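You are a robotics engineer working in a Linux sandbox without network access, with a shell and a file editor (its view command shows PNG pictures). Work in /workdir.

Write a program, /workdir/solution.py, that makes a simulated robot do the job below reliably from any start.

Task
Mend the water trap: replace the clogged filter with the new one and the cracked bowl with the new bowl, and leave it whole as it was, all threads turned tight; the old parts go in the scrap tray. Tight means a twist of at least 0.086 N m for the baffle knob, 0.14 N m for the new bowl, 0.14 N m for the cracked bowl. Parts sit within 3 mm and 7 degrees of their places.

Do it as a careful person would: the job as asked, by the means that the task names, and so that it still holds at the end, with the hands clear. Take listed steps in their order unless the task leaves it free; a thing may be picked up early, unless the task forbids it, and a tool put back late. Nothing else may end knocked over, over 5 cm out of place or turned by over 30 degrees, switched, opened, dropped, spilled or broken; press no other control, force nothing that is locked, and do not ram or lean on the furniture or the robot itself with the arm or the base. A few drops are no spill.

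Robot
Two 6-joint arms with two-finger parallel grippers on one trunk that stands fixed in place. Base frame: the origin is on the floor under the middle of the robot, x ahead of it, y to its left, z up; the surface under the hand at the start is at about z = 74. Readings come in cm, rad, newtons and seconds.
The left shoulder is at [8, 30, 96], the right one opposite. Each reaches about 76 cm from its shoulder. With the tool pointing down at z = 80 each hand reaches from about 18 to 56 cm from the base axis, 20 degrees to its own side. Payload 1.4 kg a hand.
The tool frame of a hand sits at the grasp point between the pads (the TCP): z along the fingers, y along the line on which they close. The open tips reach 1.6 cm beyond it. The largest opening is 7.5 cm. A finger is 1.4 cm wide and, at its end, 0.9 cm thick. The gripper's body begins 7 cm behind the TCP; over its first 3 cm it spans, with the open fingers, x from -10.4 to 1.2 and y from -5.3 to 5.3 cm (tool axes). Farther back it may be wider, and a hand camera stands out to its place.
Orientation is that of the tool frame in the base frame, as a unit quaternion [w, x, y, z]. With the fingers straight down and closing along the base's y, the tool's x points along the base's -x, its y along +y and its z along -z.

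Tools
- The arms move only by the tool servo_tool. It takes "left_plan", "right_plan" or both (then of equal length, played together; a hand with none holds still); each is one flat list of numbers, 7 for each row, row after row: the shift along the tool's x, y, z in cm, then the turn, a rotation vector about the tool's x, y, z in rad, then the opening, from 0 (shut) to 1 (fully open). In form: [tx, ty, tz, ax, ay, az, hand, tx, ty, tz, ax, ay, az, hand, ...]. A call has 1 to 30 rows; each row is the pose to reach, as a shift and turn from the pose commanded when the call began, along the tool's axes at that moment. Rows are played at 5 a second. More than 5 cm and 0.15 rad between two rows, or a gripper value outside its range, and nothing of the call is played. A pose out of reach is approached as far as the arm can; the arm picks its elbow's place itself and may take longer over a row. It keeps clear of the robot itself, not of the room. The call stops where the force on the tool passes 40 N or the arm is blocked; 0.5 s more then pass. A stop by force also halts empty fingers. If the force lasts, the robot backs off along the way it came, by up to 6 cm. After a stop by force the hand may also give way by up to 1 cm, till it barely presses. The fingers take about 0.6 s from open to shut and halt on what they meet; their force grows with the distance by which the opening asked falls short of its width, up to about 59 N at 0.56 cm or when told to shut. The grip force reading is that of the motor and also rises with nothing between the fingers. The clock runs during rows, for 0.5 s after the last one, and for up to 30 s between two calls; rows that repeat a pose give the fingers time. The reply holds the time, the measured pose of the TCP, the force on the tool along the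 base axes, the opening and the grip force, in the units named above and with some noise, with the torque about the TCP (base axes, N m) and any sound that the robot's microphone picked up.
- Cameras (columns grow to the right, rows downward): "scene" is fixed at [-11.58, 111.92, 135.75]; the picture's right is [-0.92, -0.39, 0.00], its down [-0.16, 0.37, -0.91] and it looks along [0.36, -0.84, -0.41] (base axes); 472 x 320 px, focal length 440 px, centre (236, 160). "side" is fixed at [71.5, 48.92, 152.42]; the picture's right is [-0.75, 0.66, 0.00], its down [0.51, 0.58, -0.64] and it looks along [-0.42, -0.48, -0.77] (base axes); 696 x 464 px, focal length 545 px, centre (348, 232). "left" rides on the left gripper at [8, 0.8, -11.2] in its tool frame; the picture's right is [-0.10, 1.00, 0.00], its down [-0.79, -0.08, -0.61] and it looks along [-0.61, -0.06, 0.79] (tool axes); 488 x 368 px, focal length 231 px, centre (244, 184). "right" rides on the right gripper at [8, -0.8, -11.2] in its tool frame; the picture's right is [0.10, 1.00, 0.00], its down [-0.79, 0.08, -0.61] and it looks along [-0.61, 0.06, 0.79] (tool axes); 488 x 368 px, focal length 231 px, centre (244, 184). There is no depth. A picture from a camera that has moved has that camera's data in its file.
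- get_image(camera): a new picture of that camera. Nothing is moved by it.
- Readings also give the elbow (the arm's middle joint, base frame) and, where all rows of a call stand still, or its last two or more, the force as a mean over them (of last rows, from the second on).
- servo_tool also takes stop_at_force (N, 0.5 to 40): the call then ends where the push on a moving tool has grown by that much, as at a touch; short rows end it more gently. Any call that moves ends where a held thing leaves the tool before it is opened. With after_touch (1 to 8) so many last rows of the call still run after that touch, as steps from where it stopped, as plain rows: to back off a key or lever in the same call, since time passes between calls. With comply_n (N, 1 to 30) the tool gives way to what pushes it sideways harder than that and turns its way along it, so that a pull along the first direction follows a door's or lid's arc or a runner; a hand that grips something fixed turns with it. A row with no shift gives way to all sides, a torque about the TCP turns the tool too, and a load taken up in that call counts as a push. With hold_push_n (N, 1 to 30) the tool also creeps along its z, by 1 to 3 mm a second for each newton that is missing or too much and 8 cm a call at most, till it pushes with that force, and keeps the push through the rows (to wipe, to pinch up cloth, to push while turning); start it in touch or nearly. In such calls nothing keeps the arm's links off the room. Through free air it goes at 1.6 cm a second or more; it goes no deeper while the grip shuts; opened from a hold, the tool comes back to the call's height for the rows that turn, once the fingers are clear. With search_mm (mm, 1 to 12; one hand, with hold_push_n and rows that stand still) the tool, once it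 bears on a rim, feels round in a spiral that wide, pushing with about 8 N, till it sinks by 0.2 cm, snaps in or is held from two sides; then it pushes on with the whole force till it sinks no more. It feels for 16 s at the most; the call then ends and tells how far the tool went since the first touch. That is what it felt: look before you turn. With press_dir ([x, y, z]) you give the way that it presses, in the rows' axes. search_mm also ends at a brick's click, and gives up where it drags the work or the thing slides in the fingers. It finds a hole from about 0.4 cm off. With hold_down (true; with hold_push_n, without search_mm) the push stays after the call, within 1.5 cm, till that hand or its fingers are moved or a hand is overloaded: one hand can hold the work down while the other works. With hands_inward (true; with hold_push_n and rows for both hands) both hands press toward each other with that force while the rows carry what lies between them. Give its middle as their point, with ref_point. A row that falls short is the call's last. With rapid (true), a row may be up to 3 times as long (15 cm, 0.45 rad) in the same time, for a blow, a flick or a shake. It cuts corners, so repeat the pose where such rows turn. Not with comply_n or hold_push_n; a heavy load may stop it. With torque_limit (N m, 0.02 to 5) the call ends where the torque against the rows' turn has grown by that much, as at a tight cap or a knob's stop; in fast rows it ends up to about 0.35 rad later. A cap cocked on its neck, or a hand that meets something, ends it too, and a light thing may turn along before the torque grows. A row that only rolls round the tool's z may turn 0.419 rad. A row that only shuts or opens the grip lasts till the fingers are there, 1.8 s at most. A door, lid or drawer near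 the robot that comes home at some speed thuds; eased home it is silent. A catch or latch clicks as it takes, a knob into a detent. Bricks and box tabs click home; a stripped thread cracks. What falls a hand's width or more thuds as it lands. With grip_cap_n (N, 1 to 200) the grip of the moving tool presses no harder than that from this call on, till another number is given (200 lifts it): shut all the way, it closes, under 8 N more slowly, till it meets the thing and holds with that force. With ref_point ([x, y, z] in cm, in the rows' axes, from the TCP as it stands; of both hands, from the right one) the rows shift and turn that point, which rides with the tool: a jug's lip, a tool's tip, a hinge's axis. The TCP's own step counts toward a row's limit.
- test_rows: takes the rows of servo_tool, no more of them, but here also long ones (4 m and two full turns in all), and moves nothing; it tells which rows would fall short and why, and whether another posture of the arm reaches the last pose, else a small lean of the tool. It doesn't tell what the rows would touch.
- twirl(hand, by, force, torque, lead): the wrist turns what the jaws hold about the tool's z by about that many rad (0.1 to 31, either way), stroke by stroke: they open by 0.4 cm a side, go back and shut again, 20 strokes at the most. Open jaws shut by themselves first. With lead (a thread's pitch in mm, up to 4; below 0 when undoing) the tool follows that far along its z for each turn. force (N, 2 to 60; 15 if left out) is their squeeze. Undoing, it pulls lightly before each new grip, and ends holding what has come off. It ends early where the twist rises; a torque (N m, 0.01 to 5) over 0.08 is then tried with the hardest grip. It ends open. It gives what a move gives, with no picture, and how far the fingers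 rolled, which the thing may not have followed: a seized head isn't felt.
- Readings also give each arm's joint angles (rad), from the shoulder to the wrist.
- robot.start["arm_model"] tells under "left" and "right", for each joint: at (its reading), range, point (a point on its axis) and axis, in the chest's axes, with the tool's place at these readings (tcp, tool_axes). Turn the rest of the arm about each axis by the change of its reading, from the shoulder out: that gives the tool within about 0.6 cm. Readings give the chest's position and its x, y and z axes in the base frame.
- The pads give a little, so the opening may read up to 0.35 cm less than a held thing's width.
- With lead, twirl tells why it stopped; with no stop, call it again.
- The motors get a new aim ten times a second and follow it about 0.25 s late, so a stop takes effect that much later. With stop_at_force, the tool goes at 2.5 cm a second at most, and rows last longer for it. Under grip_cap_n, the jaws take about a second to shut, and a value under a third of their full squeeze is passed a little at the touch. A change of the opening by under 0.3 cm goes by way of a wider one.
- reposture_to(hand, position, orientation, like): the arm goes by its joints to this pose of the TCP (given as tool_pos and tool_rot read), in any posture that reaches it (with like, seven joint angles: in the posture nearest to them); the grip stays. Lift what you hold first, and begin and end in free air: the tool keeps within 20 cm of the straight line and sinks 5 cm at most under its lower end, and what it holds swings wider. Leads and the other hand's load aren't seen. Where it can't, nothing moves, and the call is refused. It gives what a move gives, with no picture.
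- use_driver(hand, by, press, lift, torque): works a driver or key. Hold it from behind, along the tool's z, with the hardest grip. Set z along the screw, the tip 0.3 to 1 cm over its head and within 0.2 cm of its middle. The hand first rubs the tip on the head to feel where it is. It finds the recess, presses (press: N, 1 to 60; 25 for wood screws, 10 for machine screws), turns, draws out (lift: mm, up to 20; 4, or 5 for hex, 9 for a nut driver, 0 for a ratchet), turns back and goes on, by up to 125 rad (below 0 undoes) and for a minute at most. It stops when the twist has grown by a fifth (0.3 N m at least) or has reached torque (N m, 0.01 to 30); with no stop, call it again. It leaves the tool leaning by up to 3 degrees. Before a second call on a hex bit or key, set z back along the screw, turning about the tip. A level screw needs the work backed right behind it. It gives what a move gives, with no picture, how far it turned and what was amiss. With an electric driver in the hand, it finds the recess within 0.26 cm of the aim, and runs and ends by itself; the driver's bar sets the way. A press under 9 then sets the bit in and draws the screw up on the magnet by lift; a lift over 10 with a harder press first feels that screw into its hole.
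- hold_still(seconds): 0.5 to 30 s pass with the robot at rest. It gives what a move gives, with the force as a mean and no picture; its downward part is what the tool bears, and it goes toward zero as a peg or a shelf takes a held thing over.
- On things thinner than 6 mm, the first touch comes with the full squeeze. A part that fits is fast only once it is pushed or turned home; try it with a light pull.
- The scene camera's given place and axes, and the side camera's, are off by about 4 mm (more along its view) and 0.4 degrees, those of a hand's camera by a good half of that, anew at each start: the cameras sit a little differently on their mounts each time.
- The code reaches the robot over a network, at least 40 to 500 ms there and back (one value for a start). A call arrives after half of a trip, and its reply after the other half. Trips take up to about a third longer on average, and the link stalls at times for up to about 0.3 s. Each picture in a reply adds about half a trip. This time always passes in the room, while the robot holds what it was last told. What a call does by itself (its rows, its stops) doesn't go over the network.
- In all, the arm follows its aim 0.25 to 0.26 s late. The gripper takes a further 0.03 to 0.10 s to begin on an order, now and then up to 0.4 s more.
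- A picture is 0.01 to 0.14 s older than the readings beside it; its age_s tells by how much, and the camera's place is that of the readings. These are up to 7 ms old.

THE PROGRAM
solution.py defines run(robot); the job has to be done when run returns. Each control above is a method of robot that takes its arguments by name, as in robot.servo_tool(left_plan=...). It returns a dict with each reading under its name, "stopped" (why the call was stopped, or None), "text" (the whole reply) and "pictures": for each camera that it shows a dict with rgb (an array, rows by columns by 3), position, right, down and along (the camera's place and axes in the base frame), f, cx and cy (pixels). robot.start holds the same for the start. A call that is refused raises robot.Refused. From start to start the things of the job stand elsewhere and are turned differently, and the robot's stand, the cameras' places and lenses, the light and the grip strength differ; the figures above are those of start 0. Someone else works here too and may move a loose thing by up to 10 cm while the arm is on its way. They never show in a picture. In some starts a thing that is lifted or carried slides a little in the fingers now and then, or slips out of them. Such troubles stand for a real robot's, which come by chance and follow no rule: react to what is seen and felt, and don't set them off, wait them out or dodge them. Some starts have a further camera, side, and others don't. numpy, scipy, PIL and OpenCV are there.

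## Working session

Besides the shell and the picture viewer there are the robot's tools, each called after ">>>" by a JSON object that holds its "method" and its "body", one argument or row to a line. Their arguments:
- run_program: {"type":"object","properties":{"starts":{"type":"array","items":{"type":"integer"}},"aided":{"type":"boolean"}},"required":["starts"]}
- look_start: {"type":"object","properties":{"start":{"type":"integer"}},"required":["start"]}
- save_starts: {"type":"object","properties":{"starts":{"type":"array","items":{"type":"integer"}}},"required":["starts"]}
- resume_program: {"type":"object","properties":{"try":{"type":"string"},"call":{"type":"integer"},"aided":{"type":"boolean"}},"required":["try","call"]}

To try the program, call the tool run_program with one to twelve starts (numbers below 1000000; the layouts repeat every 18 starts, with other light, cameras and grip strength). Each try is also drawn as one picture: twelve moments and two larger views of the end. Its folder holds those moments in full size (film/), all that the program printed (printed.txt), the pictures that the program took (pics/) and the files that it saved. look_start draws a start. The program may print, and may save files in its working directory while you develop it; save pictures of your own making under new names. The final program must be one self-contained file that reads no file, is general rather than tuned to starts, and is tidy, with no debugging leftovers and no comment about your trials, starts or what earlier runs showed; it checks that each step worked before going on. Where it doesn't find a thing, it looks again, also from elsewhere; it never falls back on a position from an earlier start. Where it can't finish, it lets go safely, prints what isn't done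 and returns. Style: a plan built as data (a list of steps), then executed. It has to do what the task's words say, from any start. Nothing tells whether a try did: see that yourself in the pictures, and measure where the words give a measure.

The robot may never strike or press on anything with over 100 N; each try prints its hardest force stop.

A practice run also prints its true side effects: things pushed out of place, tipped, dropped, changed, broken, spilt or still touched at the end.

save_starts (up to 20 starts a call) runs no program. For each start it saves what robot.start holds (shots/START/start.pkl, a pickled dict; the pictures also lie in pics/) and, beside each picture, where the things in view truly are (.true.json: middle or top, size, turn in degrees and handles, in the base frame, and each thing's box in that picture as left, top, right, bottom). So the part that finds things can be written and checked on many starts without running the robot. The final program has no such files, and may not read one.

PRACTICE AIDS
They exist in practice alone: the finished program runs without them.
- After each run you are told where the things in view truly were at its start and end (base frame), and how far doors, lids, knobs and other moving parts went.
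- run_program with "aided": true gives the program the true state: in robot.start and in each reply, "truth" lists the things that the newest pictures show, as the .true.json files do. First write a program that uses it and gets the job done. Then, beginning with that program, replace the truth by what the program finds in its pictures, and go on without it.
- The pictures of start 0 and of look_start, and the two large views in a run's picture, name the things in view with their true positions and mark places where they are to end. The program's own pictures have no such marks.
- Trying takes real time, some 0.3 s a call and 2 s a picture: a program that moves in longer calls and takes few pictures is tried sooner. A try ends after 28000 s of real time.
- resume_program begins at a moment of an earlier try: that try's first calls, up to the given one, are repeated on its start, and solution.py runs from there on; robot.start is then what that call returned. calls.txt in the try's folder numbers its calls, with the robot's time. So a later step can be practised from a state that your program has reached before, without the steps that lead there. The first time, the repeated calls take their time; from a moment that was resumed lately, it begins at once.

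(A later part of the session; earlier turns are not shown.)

```bash
cd /workdir && cat src/05_dev.py | tail -32 && cat src/10_base.py src/20_view.py
```

```text
    def __getattr__(s, name):  # DEV
        if name.startswith('__'): raise AttributeError(name)  # DEV
        def f(**k):  # DEV
            if DROPS and name == 'servo_tool': s.drop(k)  # DEV
            r = getattr(s.robot, name)(**k); s.n += 1; s.t = r.get('t', s.t)  # DEV
            if r.get('truth') and name == 'get_image': s.truth = r['truth']; s.note(s.truth)  # DEV
            x = [l for l in r['text'].split('\n') if not l.startswith(('left_', 'right_', 'chest', 't:', 'taken', 'stops so far', 'stopped')) and 'joints allow' not in l]  # DEV
            if x or r.get('stopped'): LOG('   [%d %s t=%.0f]' % (s.n, name, s.t), r.get('stopped'), x)  # DEV
            if name != 'get_image': DUMP('calls.pkl', (s.n, name, k, {a: b for a, b in r.items() if a not in ('pictures', 'truth', 'text')}))  # DEV
            return r  # DEV
        return f  # DEV
def KEEP(arm, view, tag=''):  # DEV
    DUMP('views.pkl', dict(n=arm.robot.n, tag=arm.robot.step, hand=arm.name, jpg=cv2.imencode('.jpg', view.rgb.astype(np.uint8), [cv2.IMWRITE_JPEG_QUALITY, 97, cv2.IMWRITE_JPEG_SAMPLING_FACTOR, cv2.IMWRITE_JPEG_SAMPLING_FACTOR_444])[1], f=view.f, centre=view.centre, pose=(view.pose.p, view.pose.R), tool=(view.tool.p, view.tool.R), mount=(arm.mount.p, arm.mount.R), width=arm.width, fixed=view.fixed, truth=arm.robot.truth, q=arm.q, board=arm.calibration.board.copy(), true_board=arm.robot.board))  # DEV
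def MODULE():  # DEV
    m = types.ModuleType(Tap.__module__); m.__dict__.update(globals()); sys.modules[Tap.__module__] = m  # DEV
def STORE(robot, job, k):  # DEV
    MODULE(); robot.step = k; robot.job = job  # DEV
    replies = [a.reply for a in job.arms]  # DEV
    for a in job.arms: a.robot = None; a.reply = {x: y for x, y in a.reply.items() if x != 'pictures'}  # DEV
    pickle.dump((job, k, robot.n, robot.known), open('state_%d_%d.pkl' % (k, robot.n), 'wb'))  # DEV
    for a in job.arms: a.robot = robot  # DEV
    LOG('SAVED', k, 'at call', robot.n, 't=%.0f' % robot.t, 'cpu %.0f' % time.process_time())  # DEV
def RESTORE(robot):  # DEV
    if not RESUME: return None  # DEV
    MODULE(); job, k, robot.n, robot.known = pickle.load(open(RESUME, 'rb')); robot.note(robot.truth)  # DEV
    for a in job.arms: a.robot = robot; a.read(robot.start)  # DEV
    for n, p in Bench().parts.items(): q = job.bench.parts[n]; q.kind, q.shape, q.marks, q.enough = p.kind, p.shape, p.marks, p.enough  # DEV
    return job, k  # DEV
def ERR(job, part, pose):  # DEV
    r = job.arms[0].robot; t = r.known.get({'trap head': 'water trap head'}.get(part.name, part.name))  # DEV
    if not t or r.board is None: return ''  # DEV
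    return 'E%s t%d' % (pose.place(EZ * part.shape.height / 2) - (np.array(t['centre']) - r.board), t['tilt'])  # DEV
"""Mends the water trap: new filter and new bowl on, old ones into the scrap tray.

Lengths are in cm. The world frame lies at the middle of the repair board's top face, square with its
grid. The grid gives the true pose of each hand camera, which corrects the arms' readings as they go.
"""
import functools
import itertools
from dataclasses import dataclass

import cv2
import numpy as np
from scipy import ndimage as ndi
from scipy.linalg import block_diag
from scipy.optimize import least_squares
from scipy.spatial.transform import Rotation

EX, EY, EZ = np.eye(3)
DOWN = np.diag([-1.0, 1.0, -1.0])


class Trouble(Exception):
    """A step did not work; back tells how many steps before it have to be done again."""

    def __init__(self, words, back=0):
        super().__init__(words)
        self.back = back


# ---------------------------------------------------------------- geometry

def skew(a):
    return np.array([[0.0, -a[2], a[1]], [a[2], 0.0, -a[0]], [-a[1], a[0], 0.0]])


def turn(w):
    """Rotation matrix of a rotation vector."""
    return cv2.Rodrigues(np.asarray(w, float))[0]


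def turn_of(R):
    """Rotation vector of a rotation matrix."""
    return Rotation.from_matrix(R).as_rotvec()


def squared_up(M):
    u, _, vt = np.linalg.svd(np.asarray(M, float))
    return u @ vt


def unit(v):
    v = np.asarray(v, float)
    return v / np.maximum(np.linalg.norm(v, axis=-1, keepdims=True), 1e-12)


def norm(v):
    return float(np.linalg.norm(v))


def heading(angle):
    return np.array([np.cos(angle), np.sin(angle), 0.0])


def wrap(angle):
    return (angle + np.pi) % (2 * np.pi) - np.pi


def at_height(p, z):
    return np.array([p[0], p[1], z], float)


def angle_between(a, b):
    return float(np.arccos(np.clip(unit(a) @ unit(b), -1.0, 1.0)))


def swing(a, b):
    """The shortest rotation that takes direction a to direction b."""
    return turn(unit(np.cross(a, b)) * angle_between(a, b))


def transposed(M):
    return np.swapaxes(M, -1, -2)


@dataclass
class Pose:
    """A place and an orientation, or a batch of them."""
    p: np.ndarray
    R: np.ndarray

    def __matmul__(self, other):
        return Pose(self.p + (self.R @ other.p[..., None])[..., 0], self.R @ other.R)

    def __getitem__(self, k):
        return Pose(self.p[k], self.R[k])

    def inverse(self):
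        return Pose(-(transposed(self.R) @ self.p[..., None])[..., 0], transposed(self.R))

    def place(self, points):
        return (self.p if self.p.ndim == 1 else self.p[:, None]) + np.asarray(points, float) @ transposed(self.R)

    def local(self, points):
        return (np.asarray(points, float) - self.p) @ self.R

    def moved(self, shift):
        return Pose(self.p + shift, self.R)

    def nudged(self, d):
        """Shifted by d[:3] and turned about its own origin by d[3:], in the outer frame's axes."""
        return Pose(self.p + d[:3], turn(d[3:]) @ self.R)

    def gap_to(self, other):
        return np.concatenate([other.p - self.p, turn_of(other.R @ transposed(self.R))], -1)

    @property
    def axis(self):
        return self.R[..., 2]


def batch(poses):
    return Pose(np.array([pose.p for pose in poses]), np.array([pose.R for pose in poses]))


def turned(w):
    return Pose(np.zeros(3), turn(w))


def along(foot, axis=EZ):
    """A frame at foot with z along the axis and y level."""
    bearing = np.arctan2(axis[1], axis[0])
    return Pose(np.asarray(foot, float), turn(EZ * bearing) @ turn(EY * angle_between(axis, EZ)))


def hand_pose(p, yaw, lean=0.0):
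    """Fingers down at p with the camera looking towards yaw; a positive lean brings the camera over p."""
    return Pose(np.asarray(p, float), turn(EZ * yaw) @ turn(EY * lean) @ DOWN)


def yaw_of(tool):
    return np.arctan2(-tool.R[..., 0, 1], tool.R[..., 1, 1])


# ---------------------------------------------------------------- pictures

# Outline of the open fingers in the left hand's tool frame, each line from the tip back, with the
# side on which the background lies. The right hand is the mirror image.
FINGER_LINES = [
    (1, [[0.44, -3.75, 1.34], [-0.15, -3.75, 1.42], [-0.81, -3.75, 1.01], [-1.66, -3.75, -0.04],
         [-2.62, -3.75, -1.47], [-3.50, -3.75, -2.80]]),
    (-1, [[0.5, -4.136, 1.44], [0.5, -4.319, 0.45], [0.5, -4.477, -0.54], [0.5, -4.748, -1.52],
          [0.5, -5.258, -2.68], [0.5, -5.837, -4.09]]),
    (-1, [[0.25, 3.75, 1.50], [-0.35, 3.75, 1.59], [-1.03, 3.75, 1.04], [-1.87, 3.75, 0.02],
          [-2.72, 3.75, -1.49], [-3.52, 3.75, -2.85]]),
    (1, [[0.5, 4.080, 1.26], [0.5, 4.271, 0.23], [0.5, 4.434, -0.80], [0.5, 4.740, -1.71],
         [0.5, 5.245, -2.87], [0.5, 5.764, -4.12]]),
]
FINGER_HULL = np.array([[0.55, 0.0, 1.55], [-0.7, 0.0, 1.6], [0.55, 0.45, 1.5], [0.55, 1.05, -1.7],
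                        [0.55, 2.7, -5.6], [0.55, 2.9, -7.2], [-5.5, 0.0, -6.0], [0.55, 0.0, -7.2]])
BODY_HULL = np.array([[x, y, z] for x in (-10.4, 1.3) for y in (-5.3, 5.3) for z in (-6.6, -9.5)])
CAMERA_MOUNT = Pose(np.array([7.959, 0.777, -11.273]), turn([-0.4960, -0.5470, 1.6010]))
FULL_OPENING = 7.5


class View:
    """One picture, with the camera's pose in the world and what the own gripper hides."""

    def __init__(self, picture):
        self.rgb = np.asarray(picture["rgb"])[..., :3].astype(np.float32)
        self.grey = self.rgb.mean(2)
        self.f = picture["f"]
        self.centre = np.array([picture["cx"], picture["cy"]], float)
        axes = np.array([picture["right"], picture["down"], picture["along"]], float).T
        self.told = Pose(np.array(picture["position"], float), squared_up(axes))
        self.pose = self.told
        self.hidden = np.zeros(self.grey.shape, np.uint8)
        self.tool = self.on_grid = self.opening = None
        self.fixed = False

    def pixels(self, points, pose=None):
        y = (pose or self.pose).local(points)
        return self.centre + self.f * y[..., :2] / np.maximum(y[..., 2:], 0.5)

    def rays(self, uv):
        uv = np.asarray(uv, float)
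        return np.concatenate([(uv - self.centre) / self.f, np.ones(uv.shape[:-1] + (1,))], -1)

    def on_level(self, uv, z, pose=None):
        pose = pose or self.pose
        d = self.rays(uv) @ pose.R.T
        return pose.p + d * ((z - pose.p[2]) / np.minimum(d[..., 2:], -1e-3))

    def sample(self, image, uv):
        at = [uv[..., 1] - 0.5, uv[..., 0] - 0.5]
        if image.ndim == 2:
            return ndi.map_coordinates(image, at, order=1, mode="nearest")
        return np.stack([ndi.map_coordinates(image[..., k], at, order=1, mode="nearest")
                         for k in range(image.shape[2])], -1)

    def pick(self, image, uv, *layer):
        rows, cols = image.shape[:2]
        return image[(np.clip(uv[..., 1].astype(int), 0, rows - 1), np.clip(uv[..., 0].astype(int), 0, cols - 1), *layer)]

    def frames(self, uv):
        return np.all((uv >= 2) & (uv < np.array(self.grey.shape[::-1]) - 2), -1)

    def shows(self, uv):
        return self.frames(uv) & (self.pick(self.hidden, uv) == 0)

    def hide(self, points, pose=None):
        uv = np.clip(self.pixels(points, pose), -3000, 3000)
        cv2.fillConvexPoly(self.hidden, cv2.convexHull(np.round(uv - 0.5).astype(np.int32)), 1)

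    def hide_gripper(self, mount, opening):
        self.opening = opening
        for side in (1, -1):
            self.hide((FINGER_HULL + EY * opening / 2) * [1, side, 1], mount)
        self.hide(BODY_HULL, mount)
        self.hidden = cv2.dilate(self.hidden, np.ones((3, 3), np.uint8))

    def edges(self, image, uv, normals, reach, rising):
        """Offset along each normal to the strongest edge, and its strength.

        rising is +1 where the image grows along the normal, -1 where it falls and 0 for either.
        """
        steps = np.arange(-reach - 1, reach + 1.01, 0.25)
        profile = self.sample(image, uv[:, None] + steps[None, :, None] * normals[:, None])
        slope = 4 * ndi.gaussian_filter1d(profile, 3, axis=1, order=1)[:, 4:-4]
        if slope.ndim == 3:
            slope = np.linalg.norm(slope, axis=2)
        else:
            sign = np.broadcast_to(rising, len(uv))[:, None]
            slope = np.where(sign == 0, np.abs(slope), slope * sign)
        k = np.clip(slope.argmax(1), 1, slope.shape[1] - 2)
        i = np.arange(len(k))
        a, b, c = slope[i, k - 1], slope[i, k], slope[i, k + 1]
        return -reach + 0.25 * (k + np.clip((a - c) / 2 / np.minimum(a - 2 * b + c, -1e-6), -1, 1)), b


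def nominal_mount(side):
    flip = np.diag([1.0, side, 1.0])
    return Pose(flip @ CAMERA_MOUNT.p, flip @ CAMERA_MOUNT.R @ np.diag([side, 1.0, 1.0]))


def fit_mount(view, side):
    """The camera's true pose on the hand, from the outline of the open fingers, and the share that fits."""
    points, tangents, outward = [], [], []
    for sign, line in FINGER_LINES:
        line = np.array(line) * [1, side, 1]
        for a, b in zip(line, line[1:]):
            for t in (0.125, 0.375, 0.625, 0.875):
                points.append(a + t * (b - a))
                tangents.append(b - a)
                outward.append(sign * side)
    points, tangents, outward = np.array(points), np.array(tangents), np.array(outward)[:, None]
    mount, x = nominal_mount(side), np.zeros(6)
    for reach, scale in ((12, 2.0), (6, 1.0), (2, 0.3), (2, 0.3)):
        uv = view.pixels(points, mount.nudged(x))
        along = unit(view.pixels(points + 0.01 * tangents, mount.nudged(x)) - uv)
        normals = along[:, ::-1] * [1, -1] * outward
        image = np.log(view.grey + 10) if reach > 2 else view.grey
        found = uv + normals * view.edges(image, uv, normals, reach, 1)[0][:, None]

        def misfit(d):
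            off = ((view.pixels(points, mount.nudged(d)) - found) * normals).sum(1)
            return np.r_[off, d[:3] / 0.6, d[3:] / 0.012]

        fit = least_squares(misfit, x, loss="cauchy", f_scale=scale, x_scale=[1] * 3 + [0.05] * 3)
        x = fit.x
    return mount.nudged(x), float(np.mean(np.abs(fit.fun[:-6]) < 0.4))


# ---------------------------------------------------------------- the board's grid

BOARD_HALF = np.array([15.0, 20.0])
TABLE_Z = -1.0
GRID_PITCH = np.array([1.979, 1.985])
GRID_PHASE = np.array([0.99, 0.0])
GRID_LINES = (np.r_[GRID_PITCH[0] * (np.arange(14) - 6.5), 14.08],
              np.r_[-19.03, GRID_PITCH[1] * np.arange(-9, 10), 19.03])


class Grid:
    """The thin bright lines in a view, and the camera pose that lays them on the board's grid."""

    def __init__(self, view):
        self.view = view
        g = np.log(view.grey + 12)
        gx, gy, gxx, gyy, gxy = (ndi.gaussian_filter(g, 1.0, order=o)
                                 for o in ((0, 1), (1, 0), (0, 2), (2, 0), (1, 1)))
        split = np.hypot((gxx - gyy) / 2, gxy) + 1e-6
        ridge = split - (gxx + gyy) / 2
        weight = np.clip(ridge, 0, 0.05) ** 2
        a = ndi.gaussian_filter((gyy - gxx) / 2 / split * weight, 2.0)
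        b = ndi.gaussian_filter(-gxy / split * weight, 2.0)
        straight = np.hypot(a, b) > 0.7 * ndi.gaussian_filter(weight, 2.0)
        angle = 0.5 * np.arctan2(b, a)
        nx, ny = np.cos(angle), np.sin(angle)
        t = -(gx * nx + gy * ny) / np.minimum(gxx * nx * nx + 2 * gxy * nx * ny + gyy * ny * ny, -1e-6)
        keep = (ridge > 0.010) & straight & (np.abs(t * nx) <= 0.5) & (np.abs(t * ny) <= 0.5)
        rows, cols = np.nonzero(keep)
        normals = np.stack([nx[keep], ny[keep]], -1).astype(float)
        uv = np.stack([cols, rows], -1) + 0.5 + t[keep][:, None] * normals
        smooth = ndi.gaussian_filter(g, 0.7)
        even = np.abs(view.sample(smooth, uv + 2.8 * normals) - view.sample(smooth, uv - 2.8 * normals)) < 0.15
        colour = view.sample(view.rgb, uv)
        keep = even & view.shows(uv) & (colour[:, 0] - colour[:, 1] < 0.25 * (colour.mean(1) + 10))
        self.uv, self.normals = uv[keep], normals[keep]
        self.rays = view.rays(self.uv)

    def families(self, pose):
        """For each point the axis across its line, and how far the line's direction is off."""
        off = [np.abs((unit(v[:2] - self.rays[:, :2] * v[2]) * self.normals).sum(1)) for v in pose.R[:2]]
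        return (off[0] < off[1]).astype(int), np.minimum(*off)

    def lock(self, pose, pivot, span, step, rises):
        """Turns the camera about pivot till the lines repeat at the grid's pitch, and shifts it into phase."""
        family, off = self.families(pose)
        far = np.linalg.norm(self.view.on_level(self.uv, 0.0, pose) - pose.p, axis=1)
        chosen = np.nonzero((off < 0.3) & (far < 1.6 * pose.p[2]))[0]
        chosen = chosen[::max(1, len(chosen) // 400)]
        family = family[chosen]
        if min((family == 0).sum(), (family == 1).sum()) < 25:
            return pose, 0.0
        steps = np.radians(np.arange(-span, span + 0.01, step))
        turns = Rotation.from_rotvec(list(itertools.product(steps, repeat=3))).as_matrix()
        eyes = pivot + turns @ (pose.p - pivot)
        d = np.einsum("kij,nj->kni", turns, self.rays[chosen] @ pose.R.T)
        slope = np.where(family == 0, d[..., 0] / GRID_PITCH[0], d[..., 1] / GRID_PITCH[1]) / -d[..., 2]
        best = (-1.0,)
        for rise in rises:
            angle = (2 * np.pi * slope * (eyes[:, 2:] + rise)).astype(np.float32)
            wave = np.cos(angle) + 1j * np.sin(angle)
            sums = np.stack([wave[:, family == axis].sum(1) for axis in (0, 1)], 1)
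            k = np.abs(sums).sum(1).argmax()
            if np.abs(sums[k]).sum() > best[0]:
                best = (np.abs(sums[k]).sum(), eyes[k] + EZ * rise, turns[k], np.angle(sums[k]) / (2 * np.pi))
        power, eye, turned, phase = best
        shift = ((GRID_PHASE - eye[:2]) / GRID_PITCH - phase + 0.5) % 1 - 0.5
        return Pose(eye + np.r_[shift * GRID_PITCH, 0.0], turned @ pose.R), power / len(chosen)

    def refine(self, pose, endless=False):
        """Least-squares pose, its covariance, and the number of points that fit in the weaker family."""
        for scale in (1.0, 0.5, 0.3):
            ground = self.view.on_level(self.uv, 0.0, pose)
            family, off = self.families(pose)
            keep = off < 0.25
            foot = ground.copy()
            for axis, lines in enumerate(GRID_LINES):
                if endless:
                    lines = GRID_PHASE[axis] + GRID_PITCH[axis] * np.arange(-40, 41)
                nearest = lines[np.abs(ground[:, axis, None] - lines).argmin(1)]
                foot[:, axis] = np.where(family == axis, nearest, ground[:, axis])
                keep &= (ground[:, axis] > lines[0] - 0.4) & (ground[:, axis] < lines[-1] + 0.4)
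            if keep.sum() < 60:
                return pose, None, 0
            foot, rays, family = foot[keep], self.rays[keep], family[keep]
            along = np.where(family[:, None] == 0, EY, EX)

            def misfit(d):
                camera = pose.nudged(d)
                plane = np.cross(foot - camera.p, along) @ camera.R
                return (plane * rays).sum(1) / np.hypot(plane[:, 0], plane[:, 1]) * self.view.f

            fit = least_squares(misfit, np.zeros(6), loss="cauchy", f_scale=scale,
                                x_scale=[1] * 3 + [0.03] * 3, max_nfev=12)
            pose = pose.nudged(fit.x)
        good = np.abs(fit.fun) < 0.5
        self.view.on_grid = self.uv[keep][good]
        covariance = np.linalg.inv(fit.jac.T @ fit.jac + 1e-6 * np.eye(6)) * 0.8 ** 2
        return pose, covariance, int(min((good & (family == 0)).sum(), (good & (family == 1)).sum()))


def board_offset(views, reach):
    """By how many whole squares of its grid the dark mat lies off the origin in these views."""
    cells = np.stack(np.meshgrid(np.arange(-70, 71), np.arange(-80, 81), indexing="ij"), -1)
    points = np.concatenate([(cells + 0.5) * GRID_PITCH / 4, np.zeros(cells.shape[:2] + (1,))], -1)
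    votes, counts = np.zeros((2,) + cells.shape[:2])
    for view in views:
        mat = np.median(view.sample(ndi.grey_opening(view.grey, size=5), view.on_grid))
        uv = view.pixels(points)
        colour = view.sample(cv2.medianBlur(view.rgb.astype(np.uint8), 5).astype(np.float32), uv)
        grey = colour.mean(-1) + 1
        seen = view.shows(uv) & (np.linalg.norm(points - view.pose.p, axis=-1) < 1.8 * view.pose.p[2])
        seen &= (np.ptp(colour, axis=-1) < 0.4 * grey) & (grey > 0.55 * mat)
        votes += seen * np.clip(np.log(1.45 * mat / grey) / 0.25, -1, 1)
        counts += seen
    votes /= np.maximum(counts, 1)
    shifts = [np.r_[k * GRID_PITCH, 0.0] for k in itertools.product(range(-reach, reach + 1), repeat=2)]
    scores = [votes[np.all(np.abs(points - shift)[..., :2] < BOARD_HALF - 0.3, -1)].sum() for shift in shifts]
    LOG('anchor', shifts[int(np.argmax(scores))], np.sort(scores)[-3:])  # DEV
    return shifts[int(np.argmax(scores))]
```

```bash
cd /workdir && cat src/30_arm.py
```

```text
# ---------------------------------------------------------------- the arms

JOINTS = [0, 1, 3, 4, 5, 6]
STRAIGHT_ELBOW = 0.24
TRUNK_FRONT, TRUNK_TOP = 16.6, 95.0


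class Chain:
    """Kinematics of one arm as its motors read it, in the base frame."""

    def __init__(self, start, name):
        model = start["arm_model"][name]
        chest = Pose(np.array(start["chest position"], float), np.array(start["chest axes"], float).T)
        self.zero = np.array(model["at"])[JOINTS]
        self.low, self.high = np.array(model["range"])[JOINTS].T
        self.low[2] = STRAIGHT_ELBOW
        self.points = chest.place(np.array(model["point"])[JOINTS])
        self.axes = unit(np.array(model["axis"])[JOINTS] @ chest.R.T)
        self.tool = chest @ Pose(np.array(model["tcp"], float), squared_up(np.array(model["tool_axes"]).T))

    def forward(self, q):
        """The tool's pose and the Jacobian."""
        R, t = np.broadcast_to(np.eye(3), q.shape[:-1] + (3, 3)), np.zeros(3)
        axes, points = np.empty((2,) + q.shape + (3,))
        for j, K in enumerate(map(skew, self.axes)):
            angle = q[..., j, None, None] - self.zero[j]
            axes[..., j, :], points[..., j, :] = R @ self.axes[j], R @ self.points[j] + t
            R = R @ (np.eye(3) + np.sin(angle) * K + (1 - np.cos(angle)) * (K @ K))
            t = points[..., j, :] - R @ self.points[j]
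        tool = Pose(R @ self.tool.p + t, R @ self.tool.R)
        return tool, transposed(np.concatenate([np.cross(axes, tool.p[..., None, :] - points), axes], -1))

    def inverse(self, goal, seed):
        """Joint angles for a pose, not a number where it is out of reach."""
        q = seed.copy()
        for _ in range(25):
            tool, J = self.forward(q)
            gap = tool.gap_to(goal)
            there = np.abs(gap * [1, 1, 1, 20, 20, 20]).max(-1, keepdims=True) < 2e-3
            if there.all():
                break
            step = np.linalg.solve(transposed(J) @ J + 1e-6 * np.eye(6), transposed(J) @ gap[..., None])[..., 0]
            q = q + step / np.maximum(1.0, np.abs(step).max(-1, keepdims=True) / 0.5)
            q[..., 2] = np.maximum(q[..., 2], STRAIGHT_ELBOW + 0.03)
        return np.where(there, q, np.nan)

    def room(self, q):
        """How far the nearest joint is from its end, or the hand from the trunk (rad; 1 cm counts 0.04)."""
        tool = self.forward(q)[0]
        body, camera = tool.place(BODY_HULL), tool.place([CAMERA_MOUNT.p * [1, 0, 1]])[..., 0, :]
        trunk = np.maximum(body[..., 0] - TRUNK_FRONT, body[..., 2] - TRUNK_TOP).min(-1)
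        shoulder = np.linalg.norm((camera - self.points[0])[..., :2], axis=-1) - 11.5
        shoulder = np.maximum(shoulder, camera[..., 2] - TRUNK_TOP - 10.0)
        platform = np.maximum(camera[..., 0] - TRUNK_FRONT - 2.5, camera[..., 2] - TRUNK_TOP + 2.0)
        ends = (np.minimum(q - self.low, self.high - q) * [1, 1, 0.4, 1, 1, 1]).min(-1)
        return np.nan_to_num(np.minimum(ends, 0.04 * np.min([trunk, shoulder, platform], 0)), nan=-9.0)


class Calibration:
    """Kalman filter that learns where the tool truly is for given motor readings.

    State: joint offsets, sag under gravity, play in the gears, the shoulder's pose, a turn of the
    tool frame, and an error that holds only near the present posture.
    """
    OFFSET, SAG, PLAY, SHOULDER, TOOL, LOCAL = (slice(0, 6), slice(6, 12), slice(12, 18), slice(18, 24),
                                                slice(24, 27), slice(27, 33))
    LOCAL_SPREAD = np.array([0.09] * 3 + [0.0025] * 3)
    SPREAD = np.r_[0.02, 0.02, 0.02, 0.05, 0.05, 0.05, 0.0, 0.015, 0.02, 0.03, 0.0, 0.0, [0.0012] * 6,
                   2.0, 2.0, 0.5, 0.012, 0.015, 0.03, [0.004] * 3, LOCAL_SPREAD]

    def __init__(self, chain, board):
        self.chain, self.board = chain, np.array(board, float)
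        self.x = np.zeros(33)
        self.x[self.PLAY] = [-0.0028, -0.0008, 0.0, -0.001, -0.0015, -0.0015]
        self.P = np.diag(self.SPREAD ** 2)

    def bend(self, q, way):
        """What the joints truly have beyond their readings, and the load that each bears."""
        tool, J = self.chain.forward(q)
        weight_at = (tool.R @ [-4.4, 0.0, -14.0])[..., None, :]
        load = (J[..., 2, :] + np.cross(transposed(J[..., 3:, :]), weight_at)[..., 2]) / 40
        return self.x[self.OFFSET] + self.x[self.SAG] * load + self.x[self.PLAY] * way, load

    def shoulder(self):
        centre = self.chain.points[0]
        d = self.x[self.SHOULDER]
        R = turn(d[3:])
        return Pose(centre + d[:3] - R @ centre - self.board, R)

    def predict(self, q, way):
        """The tool's true pose in the world, and its derivative by the state."""
        bend, load = self.bend(q, way)
        tool, J = self.chain.forward(q + bend)
        frame = self.shoulder()
        J = np.vstack([frame.R @ J[:3], frame.R @ J[3:]])
        base = np.eye(6)
        base[:3, 3:] = -skew(frame.R @ (tool.p - self.chain.points[0]))
        tool = frame @ tool @ turned(self.x[self.TOOL])
        H = np.hstack([J, J * load, J * way, base, np.vstack([np.zeros((3, 3)), tool.R]), np.eye(6)])
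        return tool.nudged(self.x[self.LOCAL]), H

    def solve(self, goal, seed, way):
        """Motor readings at which the tool truly has this pose."""
        plain = goal.nudged(-self.x[self.LOCAL]) @ turned(-self.x[self.TOOL])
        true = self.chain.inverse(self.shoulder().inverse() @ plain, seed + self.x[self.OFFSET])
        return true - self.bend(true - self.x[self.OFFSET], way)[0]

    def travel(self, change):
        """Lets the local error fade as the posture changes."""
        keep = np.ones(33)
        keep[self.LOCAL] = np.exp(-norm(change) / 0.6 - 0.01)
        self.x *= keep
        self.P = self.P * np.outer(keep, keep)
        self.P[self.LOCAL, self.LOCAL] += np.diag(self.LOCAL_SPREAD ** 2 * (1 - keep[self.LOCAL] ** 2))

    def doubt(self, share):
        """Gives up a share of what was learnt."""
        self.P = self.P + share * np.diag(self.SPREAD ** 2)

    def spread(self, q, way):
        H = self.predict(q, way)[1]
        return H @ self.P @ H.T

    def learn(self, q, way, seen, covariance):
        prior = self.x.copy()
        for _ in range(3):
            tool, H = self.predict(q, way)
            gain = self.P @ H.T @ np.linalg.inv(H @ self.P @ H.T + covariance)
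            self.x = prior + gain @ (tool.gap_to(seen) + H @ (self.x - prior))
        self.P = self.P - gain @ H @ self.P
        self.P = (self.P + self.P.T) / 2


def eased(length, speed):
    """The share of a way that lies behind after each row, starting and ending gently."""
    for count in itertools.count(2):
        k = np.arange(count)
        steps = np.minimum(np.minimum(0.6 * (k + 0.7), 0.45 * (k[::-1] + 0.4)), 0.2 * speed)
        if steps.sum() >= length:
            return np.cumsum(steps) / steps.sum()


class Arm:
    """One arm, moved to true poses in the world with the friction of its joints allowed for."""

    def __init__(self, robot, name, board):
        self.robot, self.name = robot, name
        self.side = 1 if name == "left" else -1
        self.chain = Chain(robot.start, name)
        self.calibration = Calibration(self.chain, board)
        self.mount = nominal_mount(self.side)
        self.q = self.chain.zero.copy()
        self.way = np.zeros(6)
        self.read(robot.start)
        self.aim = self.q.copy()
        self.grip = 1.0
        self.stiff = np.zeros(6)
        self.unsure = np.zeros(6)
        self.anchored = False
        self.parked = False
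        self.stopped = None
        self.mat_colours = []

    def read(self, reply):
        self.reply = reply
        q = np.array(reply[self.name + "_joint angles"], float)[JOINTS]
        tool, J = self.chain.forward(q)
        gap = np.array(reply[self.name + "_tool_pos"]) - tool.p
        q += J[:3].T @ np.linalg.solve(J[:3] @ J[:3].T + 100 * np.eye(3), gap)
        self.calibration.travel(q - self.q)
        self.q = q
        self.width = reply[self.name + "_width"]

    @property
    def pose(self):
        return self.calibration.predict(self.q, self.way)[0]

    @property
    def shoulder(self):
        return self.calibration.shoulder().place(self.chain.points[0])

    @property
    def yaw(self):
        return yaw_of(self.pose)

    def bearing(self, point):
        """The direction from the shoulder to a point."""
        d = np.asarray(point) - self.shoulder
        return np.arctan2(d[..., 1], d[..., 0])

    def joints_for(self, goal):
        bearing = self.bearing(goal.place([[-4.4, 0.0, -18.0]])[..., 0, :])
        roll = wrap(yaw_of(goal) - bearing)
        seed = np.stack(np.broadcast_arrays(-self.side * bearing, 0.5, 1.5, 1.0, np.pi / 2, self.side * roll), -1)
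        return self.calibration.solve(goal, seed, np.zeros(6))

    def room(self, goal):
        return self.chain.room(self.joints_for(goal))

    def line(self, goals, speed, start=None):
        """Joint angles row by row along straight lines through the goals."""
        q = self.q if start is None else start
        way, least = self.way, min(self.chain.room(q) - 0.01, 0.0)
        poses = [self.calibration.predict(q, way)[0]] + list(goals)
        gaps = [a.gap_to(b) for a, b in zip(poses, poses[1:])]
        ends = np.r_[0.0, np.cumsum([max(norm(g[:3]), 20 * norm(g[3:]), 1e-4) for g in gaps])]
        path = []
        for s in eased(ends[-1], speed) * ends[-1]:
            k = min(np.searchsorted(ends, s) - 1, len(gaps) - 1)
            goal = poses[k].nudged(gaps[k] * (s - ends[k]) / (ends[k + 1] - ends[k]))
            near = self.calibration.solve(goal, q, way)
            if self.chain.room(near) < least:
                raise Trouble(f"the {self.name} arm does not reach {np.round(goal.p, 1)}")
            way = self.ways(near - q, way)
            q = self.calibration.solve(goal, near, way)
            path.append(q if np.isfinite(q).all() else near)
            q = path[-1]
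        return path

    def arch(self, end, lift, speed=16.0):
        """Joint angles row by row, straight to the end's but with the arm raised on the way."""
        change = end - self.q
        s = eased(norm(change * [40, 40, 30, 20, 20, 20]) + 60 * lift, speed)
        bump = np.sin(np.pi / 2 * np.minimum(np.minimum(s, 1 - s) / 0.3, 1.0))
        slow = s - lift / (lift + 0.1) * np.sin(2 * np.pi * s) / (2 * np.pi)
        return self.q + slow[:, None] * change - lift * bump[:, None] * np.eye(6)[1]

    def friction(self, q):
        """The middle and half the width of the band of aims within which each joint sticks."""
        load = abs(self.calibration.bend(q, 0.0)[1][1]) - 0.95
        return (q + 1e-3 * np.array([0.0, -3.3, -3.5 - 8 * load, 0.7 + 7 * load, 0.0, 0.0]),
                1e-3 * np.array([6.0 - 6 * load, 24.6 + 22.5 * load, 16.0, 12.5, 15.5, 14.5]))

    @staticmethod
    def ways(change, before):
        return np.clip(before + change / 0.002, -1, 1)

    def leads(self, path):
        """The aims that take the joints along a path: each is led by what its friction takes up."""
        q, (middle, slack) = self.q, self.friction(self.q)
        lead, aims = np.clip((self.aim - middle) / slack, -1, 1), []
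        for row in path:
            lead, q = self.ways(row - q, lead), row
            middle, slack = self.friction(q)
            aims.append(middle + slack * lead)
        return aims

    def play(self, aims, opening=None, rest=1, **options):
        """Sends the motors' aims as rows. False where the call was stopped."""
        grip = self.grip if opening is None else float(np.clip(opening / FULL_OPENING, 0, 1))
        rows, last = [], self.aim
        for aim in aims:
            aim = np.clip(aim, self.chain.low + 0.03, self.chain.high - 0.015)
            gap = self.chain.forward(last)[0].gap_to(self.chain.forward(aim)[0])
            parts = int(max(norm(gap[:3]) / 4.5, norm(gap[3:]) / 0.142)) + 1
            rows += [last + (aim - last) * (k + 1) / parts for k in range(parts)]
            last = aim
        rows += [last] * rest
        for first in range(0, len(rows), 30):
            origin, plan, start = self.chain.forward(self.aim)[0].inverse(), [], self.q
            for aim in rows[first:first + 30]:
                step = origin @ self.chain.forward(aim)[0]
                plan += [*step.p, *turn_of(step.R), grip]
            self.read(self.robot.servo_tool(**{self.name + "_plan": [float(v) for v in plan]}, **options))
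            middle, slack = self.friction(self.q)
            pull = np.clip(1.5 * (aim - middle) / slack, -1, 1)
            self.way = np.where(np.abs(pull) == 1, pull, self.ways(self.q - start, self.way))
            self.aim, self.grip = aim, grip
            self.stopped = self.reply["stopped"]
            if self.stopped:
                self.settle()
                return False
            if "out of reach" in self.reply["text"]:
                self.aim, self.unsure = np.clip(aim, middle - slack, middle + slack), np.ones(6)
                return False
        return True

    def settle(self):
        """Makes the pose at which the arm rests after a stop the commanded one."""
        self.read(self.robot.hold_still(seconds=0.6))
        self.aim = self.q.copy()
        tool = self.chain.forward(self.q)[0]
        x, y, z, w = Rotation.from_matrix(tool.R).as_quat().tolist()
        try:
            self.read(self.robot.reposture_to(hand=self.name, position=tool.p.tolist(), orientation=[w, x, y, z],
                                              like=self.reply[self.name + "_joint angles"]))
        except self.robot.Refused:
            self.unsure = np.ones(6)

    def go(self, *goals, speed=12.0, **options):
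        """Moves to the goals one after the other, in straight lines."""
        path = []
        for goal in goals:
            path += self.line([goal], speed, path[-1] if path else None)
        return self.follow(path, **options)

    def follow(self, path, **options):
        start, aims = self.q, self.leads(path)
        if not self.play(aims, **options):
            return False
        middle, slack = self.friction(path[-1])
        gain = self.unsure * (np.abs(aims[-1] - middle) > 0.99 * slack) * (np.abs(self.q - start) > 0.02)
        self.aim = self.aim + gain * np.clip(self.q - path[-1], -0.02, 0.02)
        self.unsure = self.unsure / (1 + gain)
        return True

    def glide(self, goals, speed=13.0, **options):
        """Moves through the goals without halting."""
        return self.play(self.leads(self.line(goals, speed)), **options)

    def relax(self, **options):
        """Takes the pull off all joints, so that friction holds them firmly."""
        return self.play([self.friction(self.q)[0]], **options)

    def trim(self, shift, point):
        """Shifts a point of the tool sideways by the wrist alone, which moves more finely than the arm."""
        tool, H = self.calibration.predict(self.q, self.way)
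        J = H[:3, 3:5] + np.cross(H[3:, 3:5].T, tool.R @ point).T
        change = np.zeros(6)
        change[3:5] = np.linalg.solve(J[:2], shift[:2])
        middle, slack = self.friction(self.q + change)
        pull = middle + np.sign(change) * (np.abs(change) > 0.0012) * (slack + self.stiff)
        before = self.q
        self.play([pull, pull, pull, middle], rest=0)
        short = (before + change - self.q) * np.sign(change)
        self.stiff = np.clip(self.stiff + 0.6 * np.clip(short, -0.004, 0.004) * (np.abs(change) > 0.0012), -0.006, 0.008)

    def dip_way(self, point):
        """Where a point of the tool goes for each cm that the shoulder alone lowers it."""
        tool, H = self.calibration.predict(self.q, self.way)
        way = H[:3, 1] + np.cross(H[3:, 1], tool.R @ point)
        return way / -way[2], -1 / way[2]

    def dip(self, depth, point):
        """Lowers the tool by the shoulder alone: along a known line, however the joint sticks and slips."""
        change = self.dip_way(point)[1] * depth
        middle, slack = self.friction(self.q)
        joint = np.eye(6)[1]
        count = int(abs(depth) / 0.15) + 2
        return self.play([middle + joint * (np.sign(change) * slack[1] + change * (k + 1) / count) for k in range(count)])

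    def jaws(self, opening, rest=3, **options):
        return self.play([], opening, rest, **options)

    def look(self):
        """A picture from the hand's camera, placed in the world by the board's grid where that shows."""
        view = View(self.robot.get_image(camera=self.name)["pictures"][self.name])
        view.hide_gripper(self.mount, self.width)
        q = self.chain.inverse(view.told @ nominal_mount(self.side).inverse(), self.q)
        if np.abs(q - self.q).max() < 0.02:
            self.q = q
        view.fixed = self.fix(view)
        view.tool = self.pose
        view.pose = view.tool @ self.mount
        if view.fixed:
            blurred = cv2.medianBlur(view.rgb.astype(np.uint8), 7)
            self.mat_colours.append(np.median(view.pick(blurred, view.on_grid), 0))
        KEEP(self, view)  # DEV
        return view

    def fix(self, view):
        grid, tool = Grid(view), self.pose
        spread = self.calibration.spread(self.q, self.way)
        doubt = np.degrees(np.sqrt(np.diag(spread)[3:]).max())
        searches = [(9.0, 1.5, (-1.2, -0.6, 0.0, 0.6, 1.2))] if doubt > 1.5 else [
            (0.75, 0.75, (-0.3, 0.0, 0.3)), (3.0, 1.0, (-0.5, 0.0, 0.5))]
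        for search in searches:
            camera, power = grid.lock(tool @ self.mount, tool.p, *search)
            if power < 0.45:
                continue
            camera, covariance, count = grid.refine(camera, endless=not self.anchored)
            squares = np.round(((camera @ self.mount.inverse()).p - tool.p)[:2] / GRID_PITCH)
            if squares.any():
                camera, covariance, count = grid.refine(camera.moved(-np.r_[squares * GRID_PITCH, 0.0]), not self.anchored)
            if count < (300 if doubt > 1.5 else 60):
                continue
            seen = camera @ self.mount.inverse()
            carry = np.eye(6)
            carry[:3, 3:] = -skew(seen.p - camera.p)
            covariance = carry @ covariance @ carry.T * ((1 if self.anchored else 6) + (150 / count) ** 2)
            covariance += np.diag([0.01] * 3 + [0.0005] * 3) ** 2
            gap = tool.gap_to(seen)
            surprise = gap @ np.linalg.solve(spread + covariance, gap)
            LOG('fix', self.name, 'pw %.2f n %d surprise %.0f' % (power, count, surprise), np.round(gap[:3], 2), np.round(np.degrees(gap[3:]), 2))  # DEV
            if surprise < count / 6 or count > 300 and search is searches[-1] and np.abs(gap[:2]).max() < 1.0:
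                if surprise > 60:
                    self.calibration.doubt(min(surprise / 2000, 1.0))
                self.calibration.learn(self.q, self.way, seen, covariance)
                return True
        LOG('no fix', self.name, 'pw %.2f' % power)  # DEV
        return False
```

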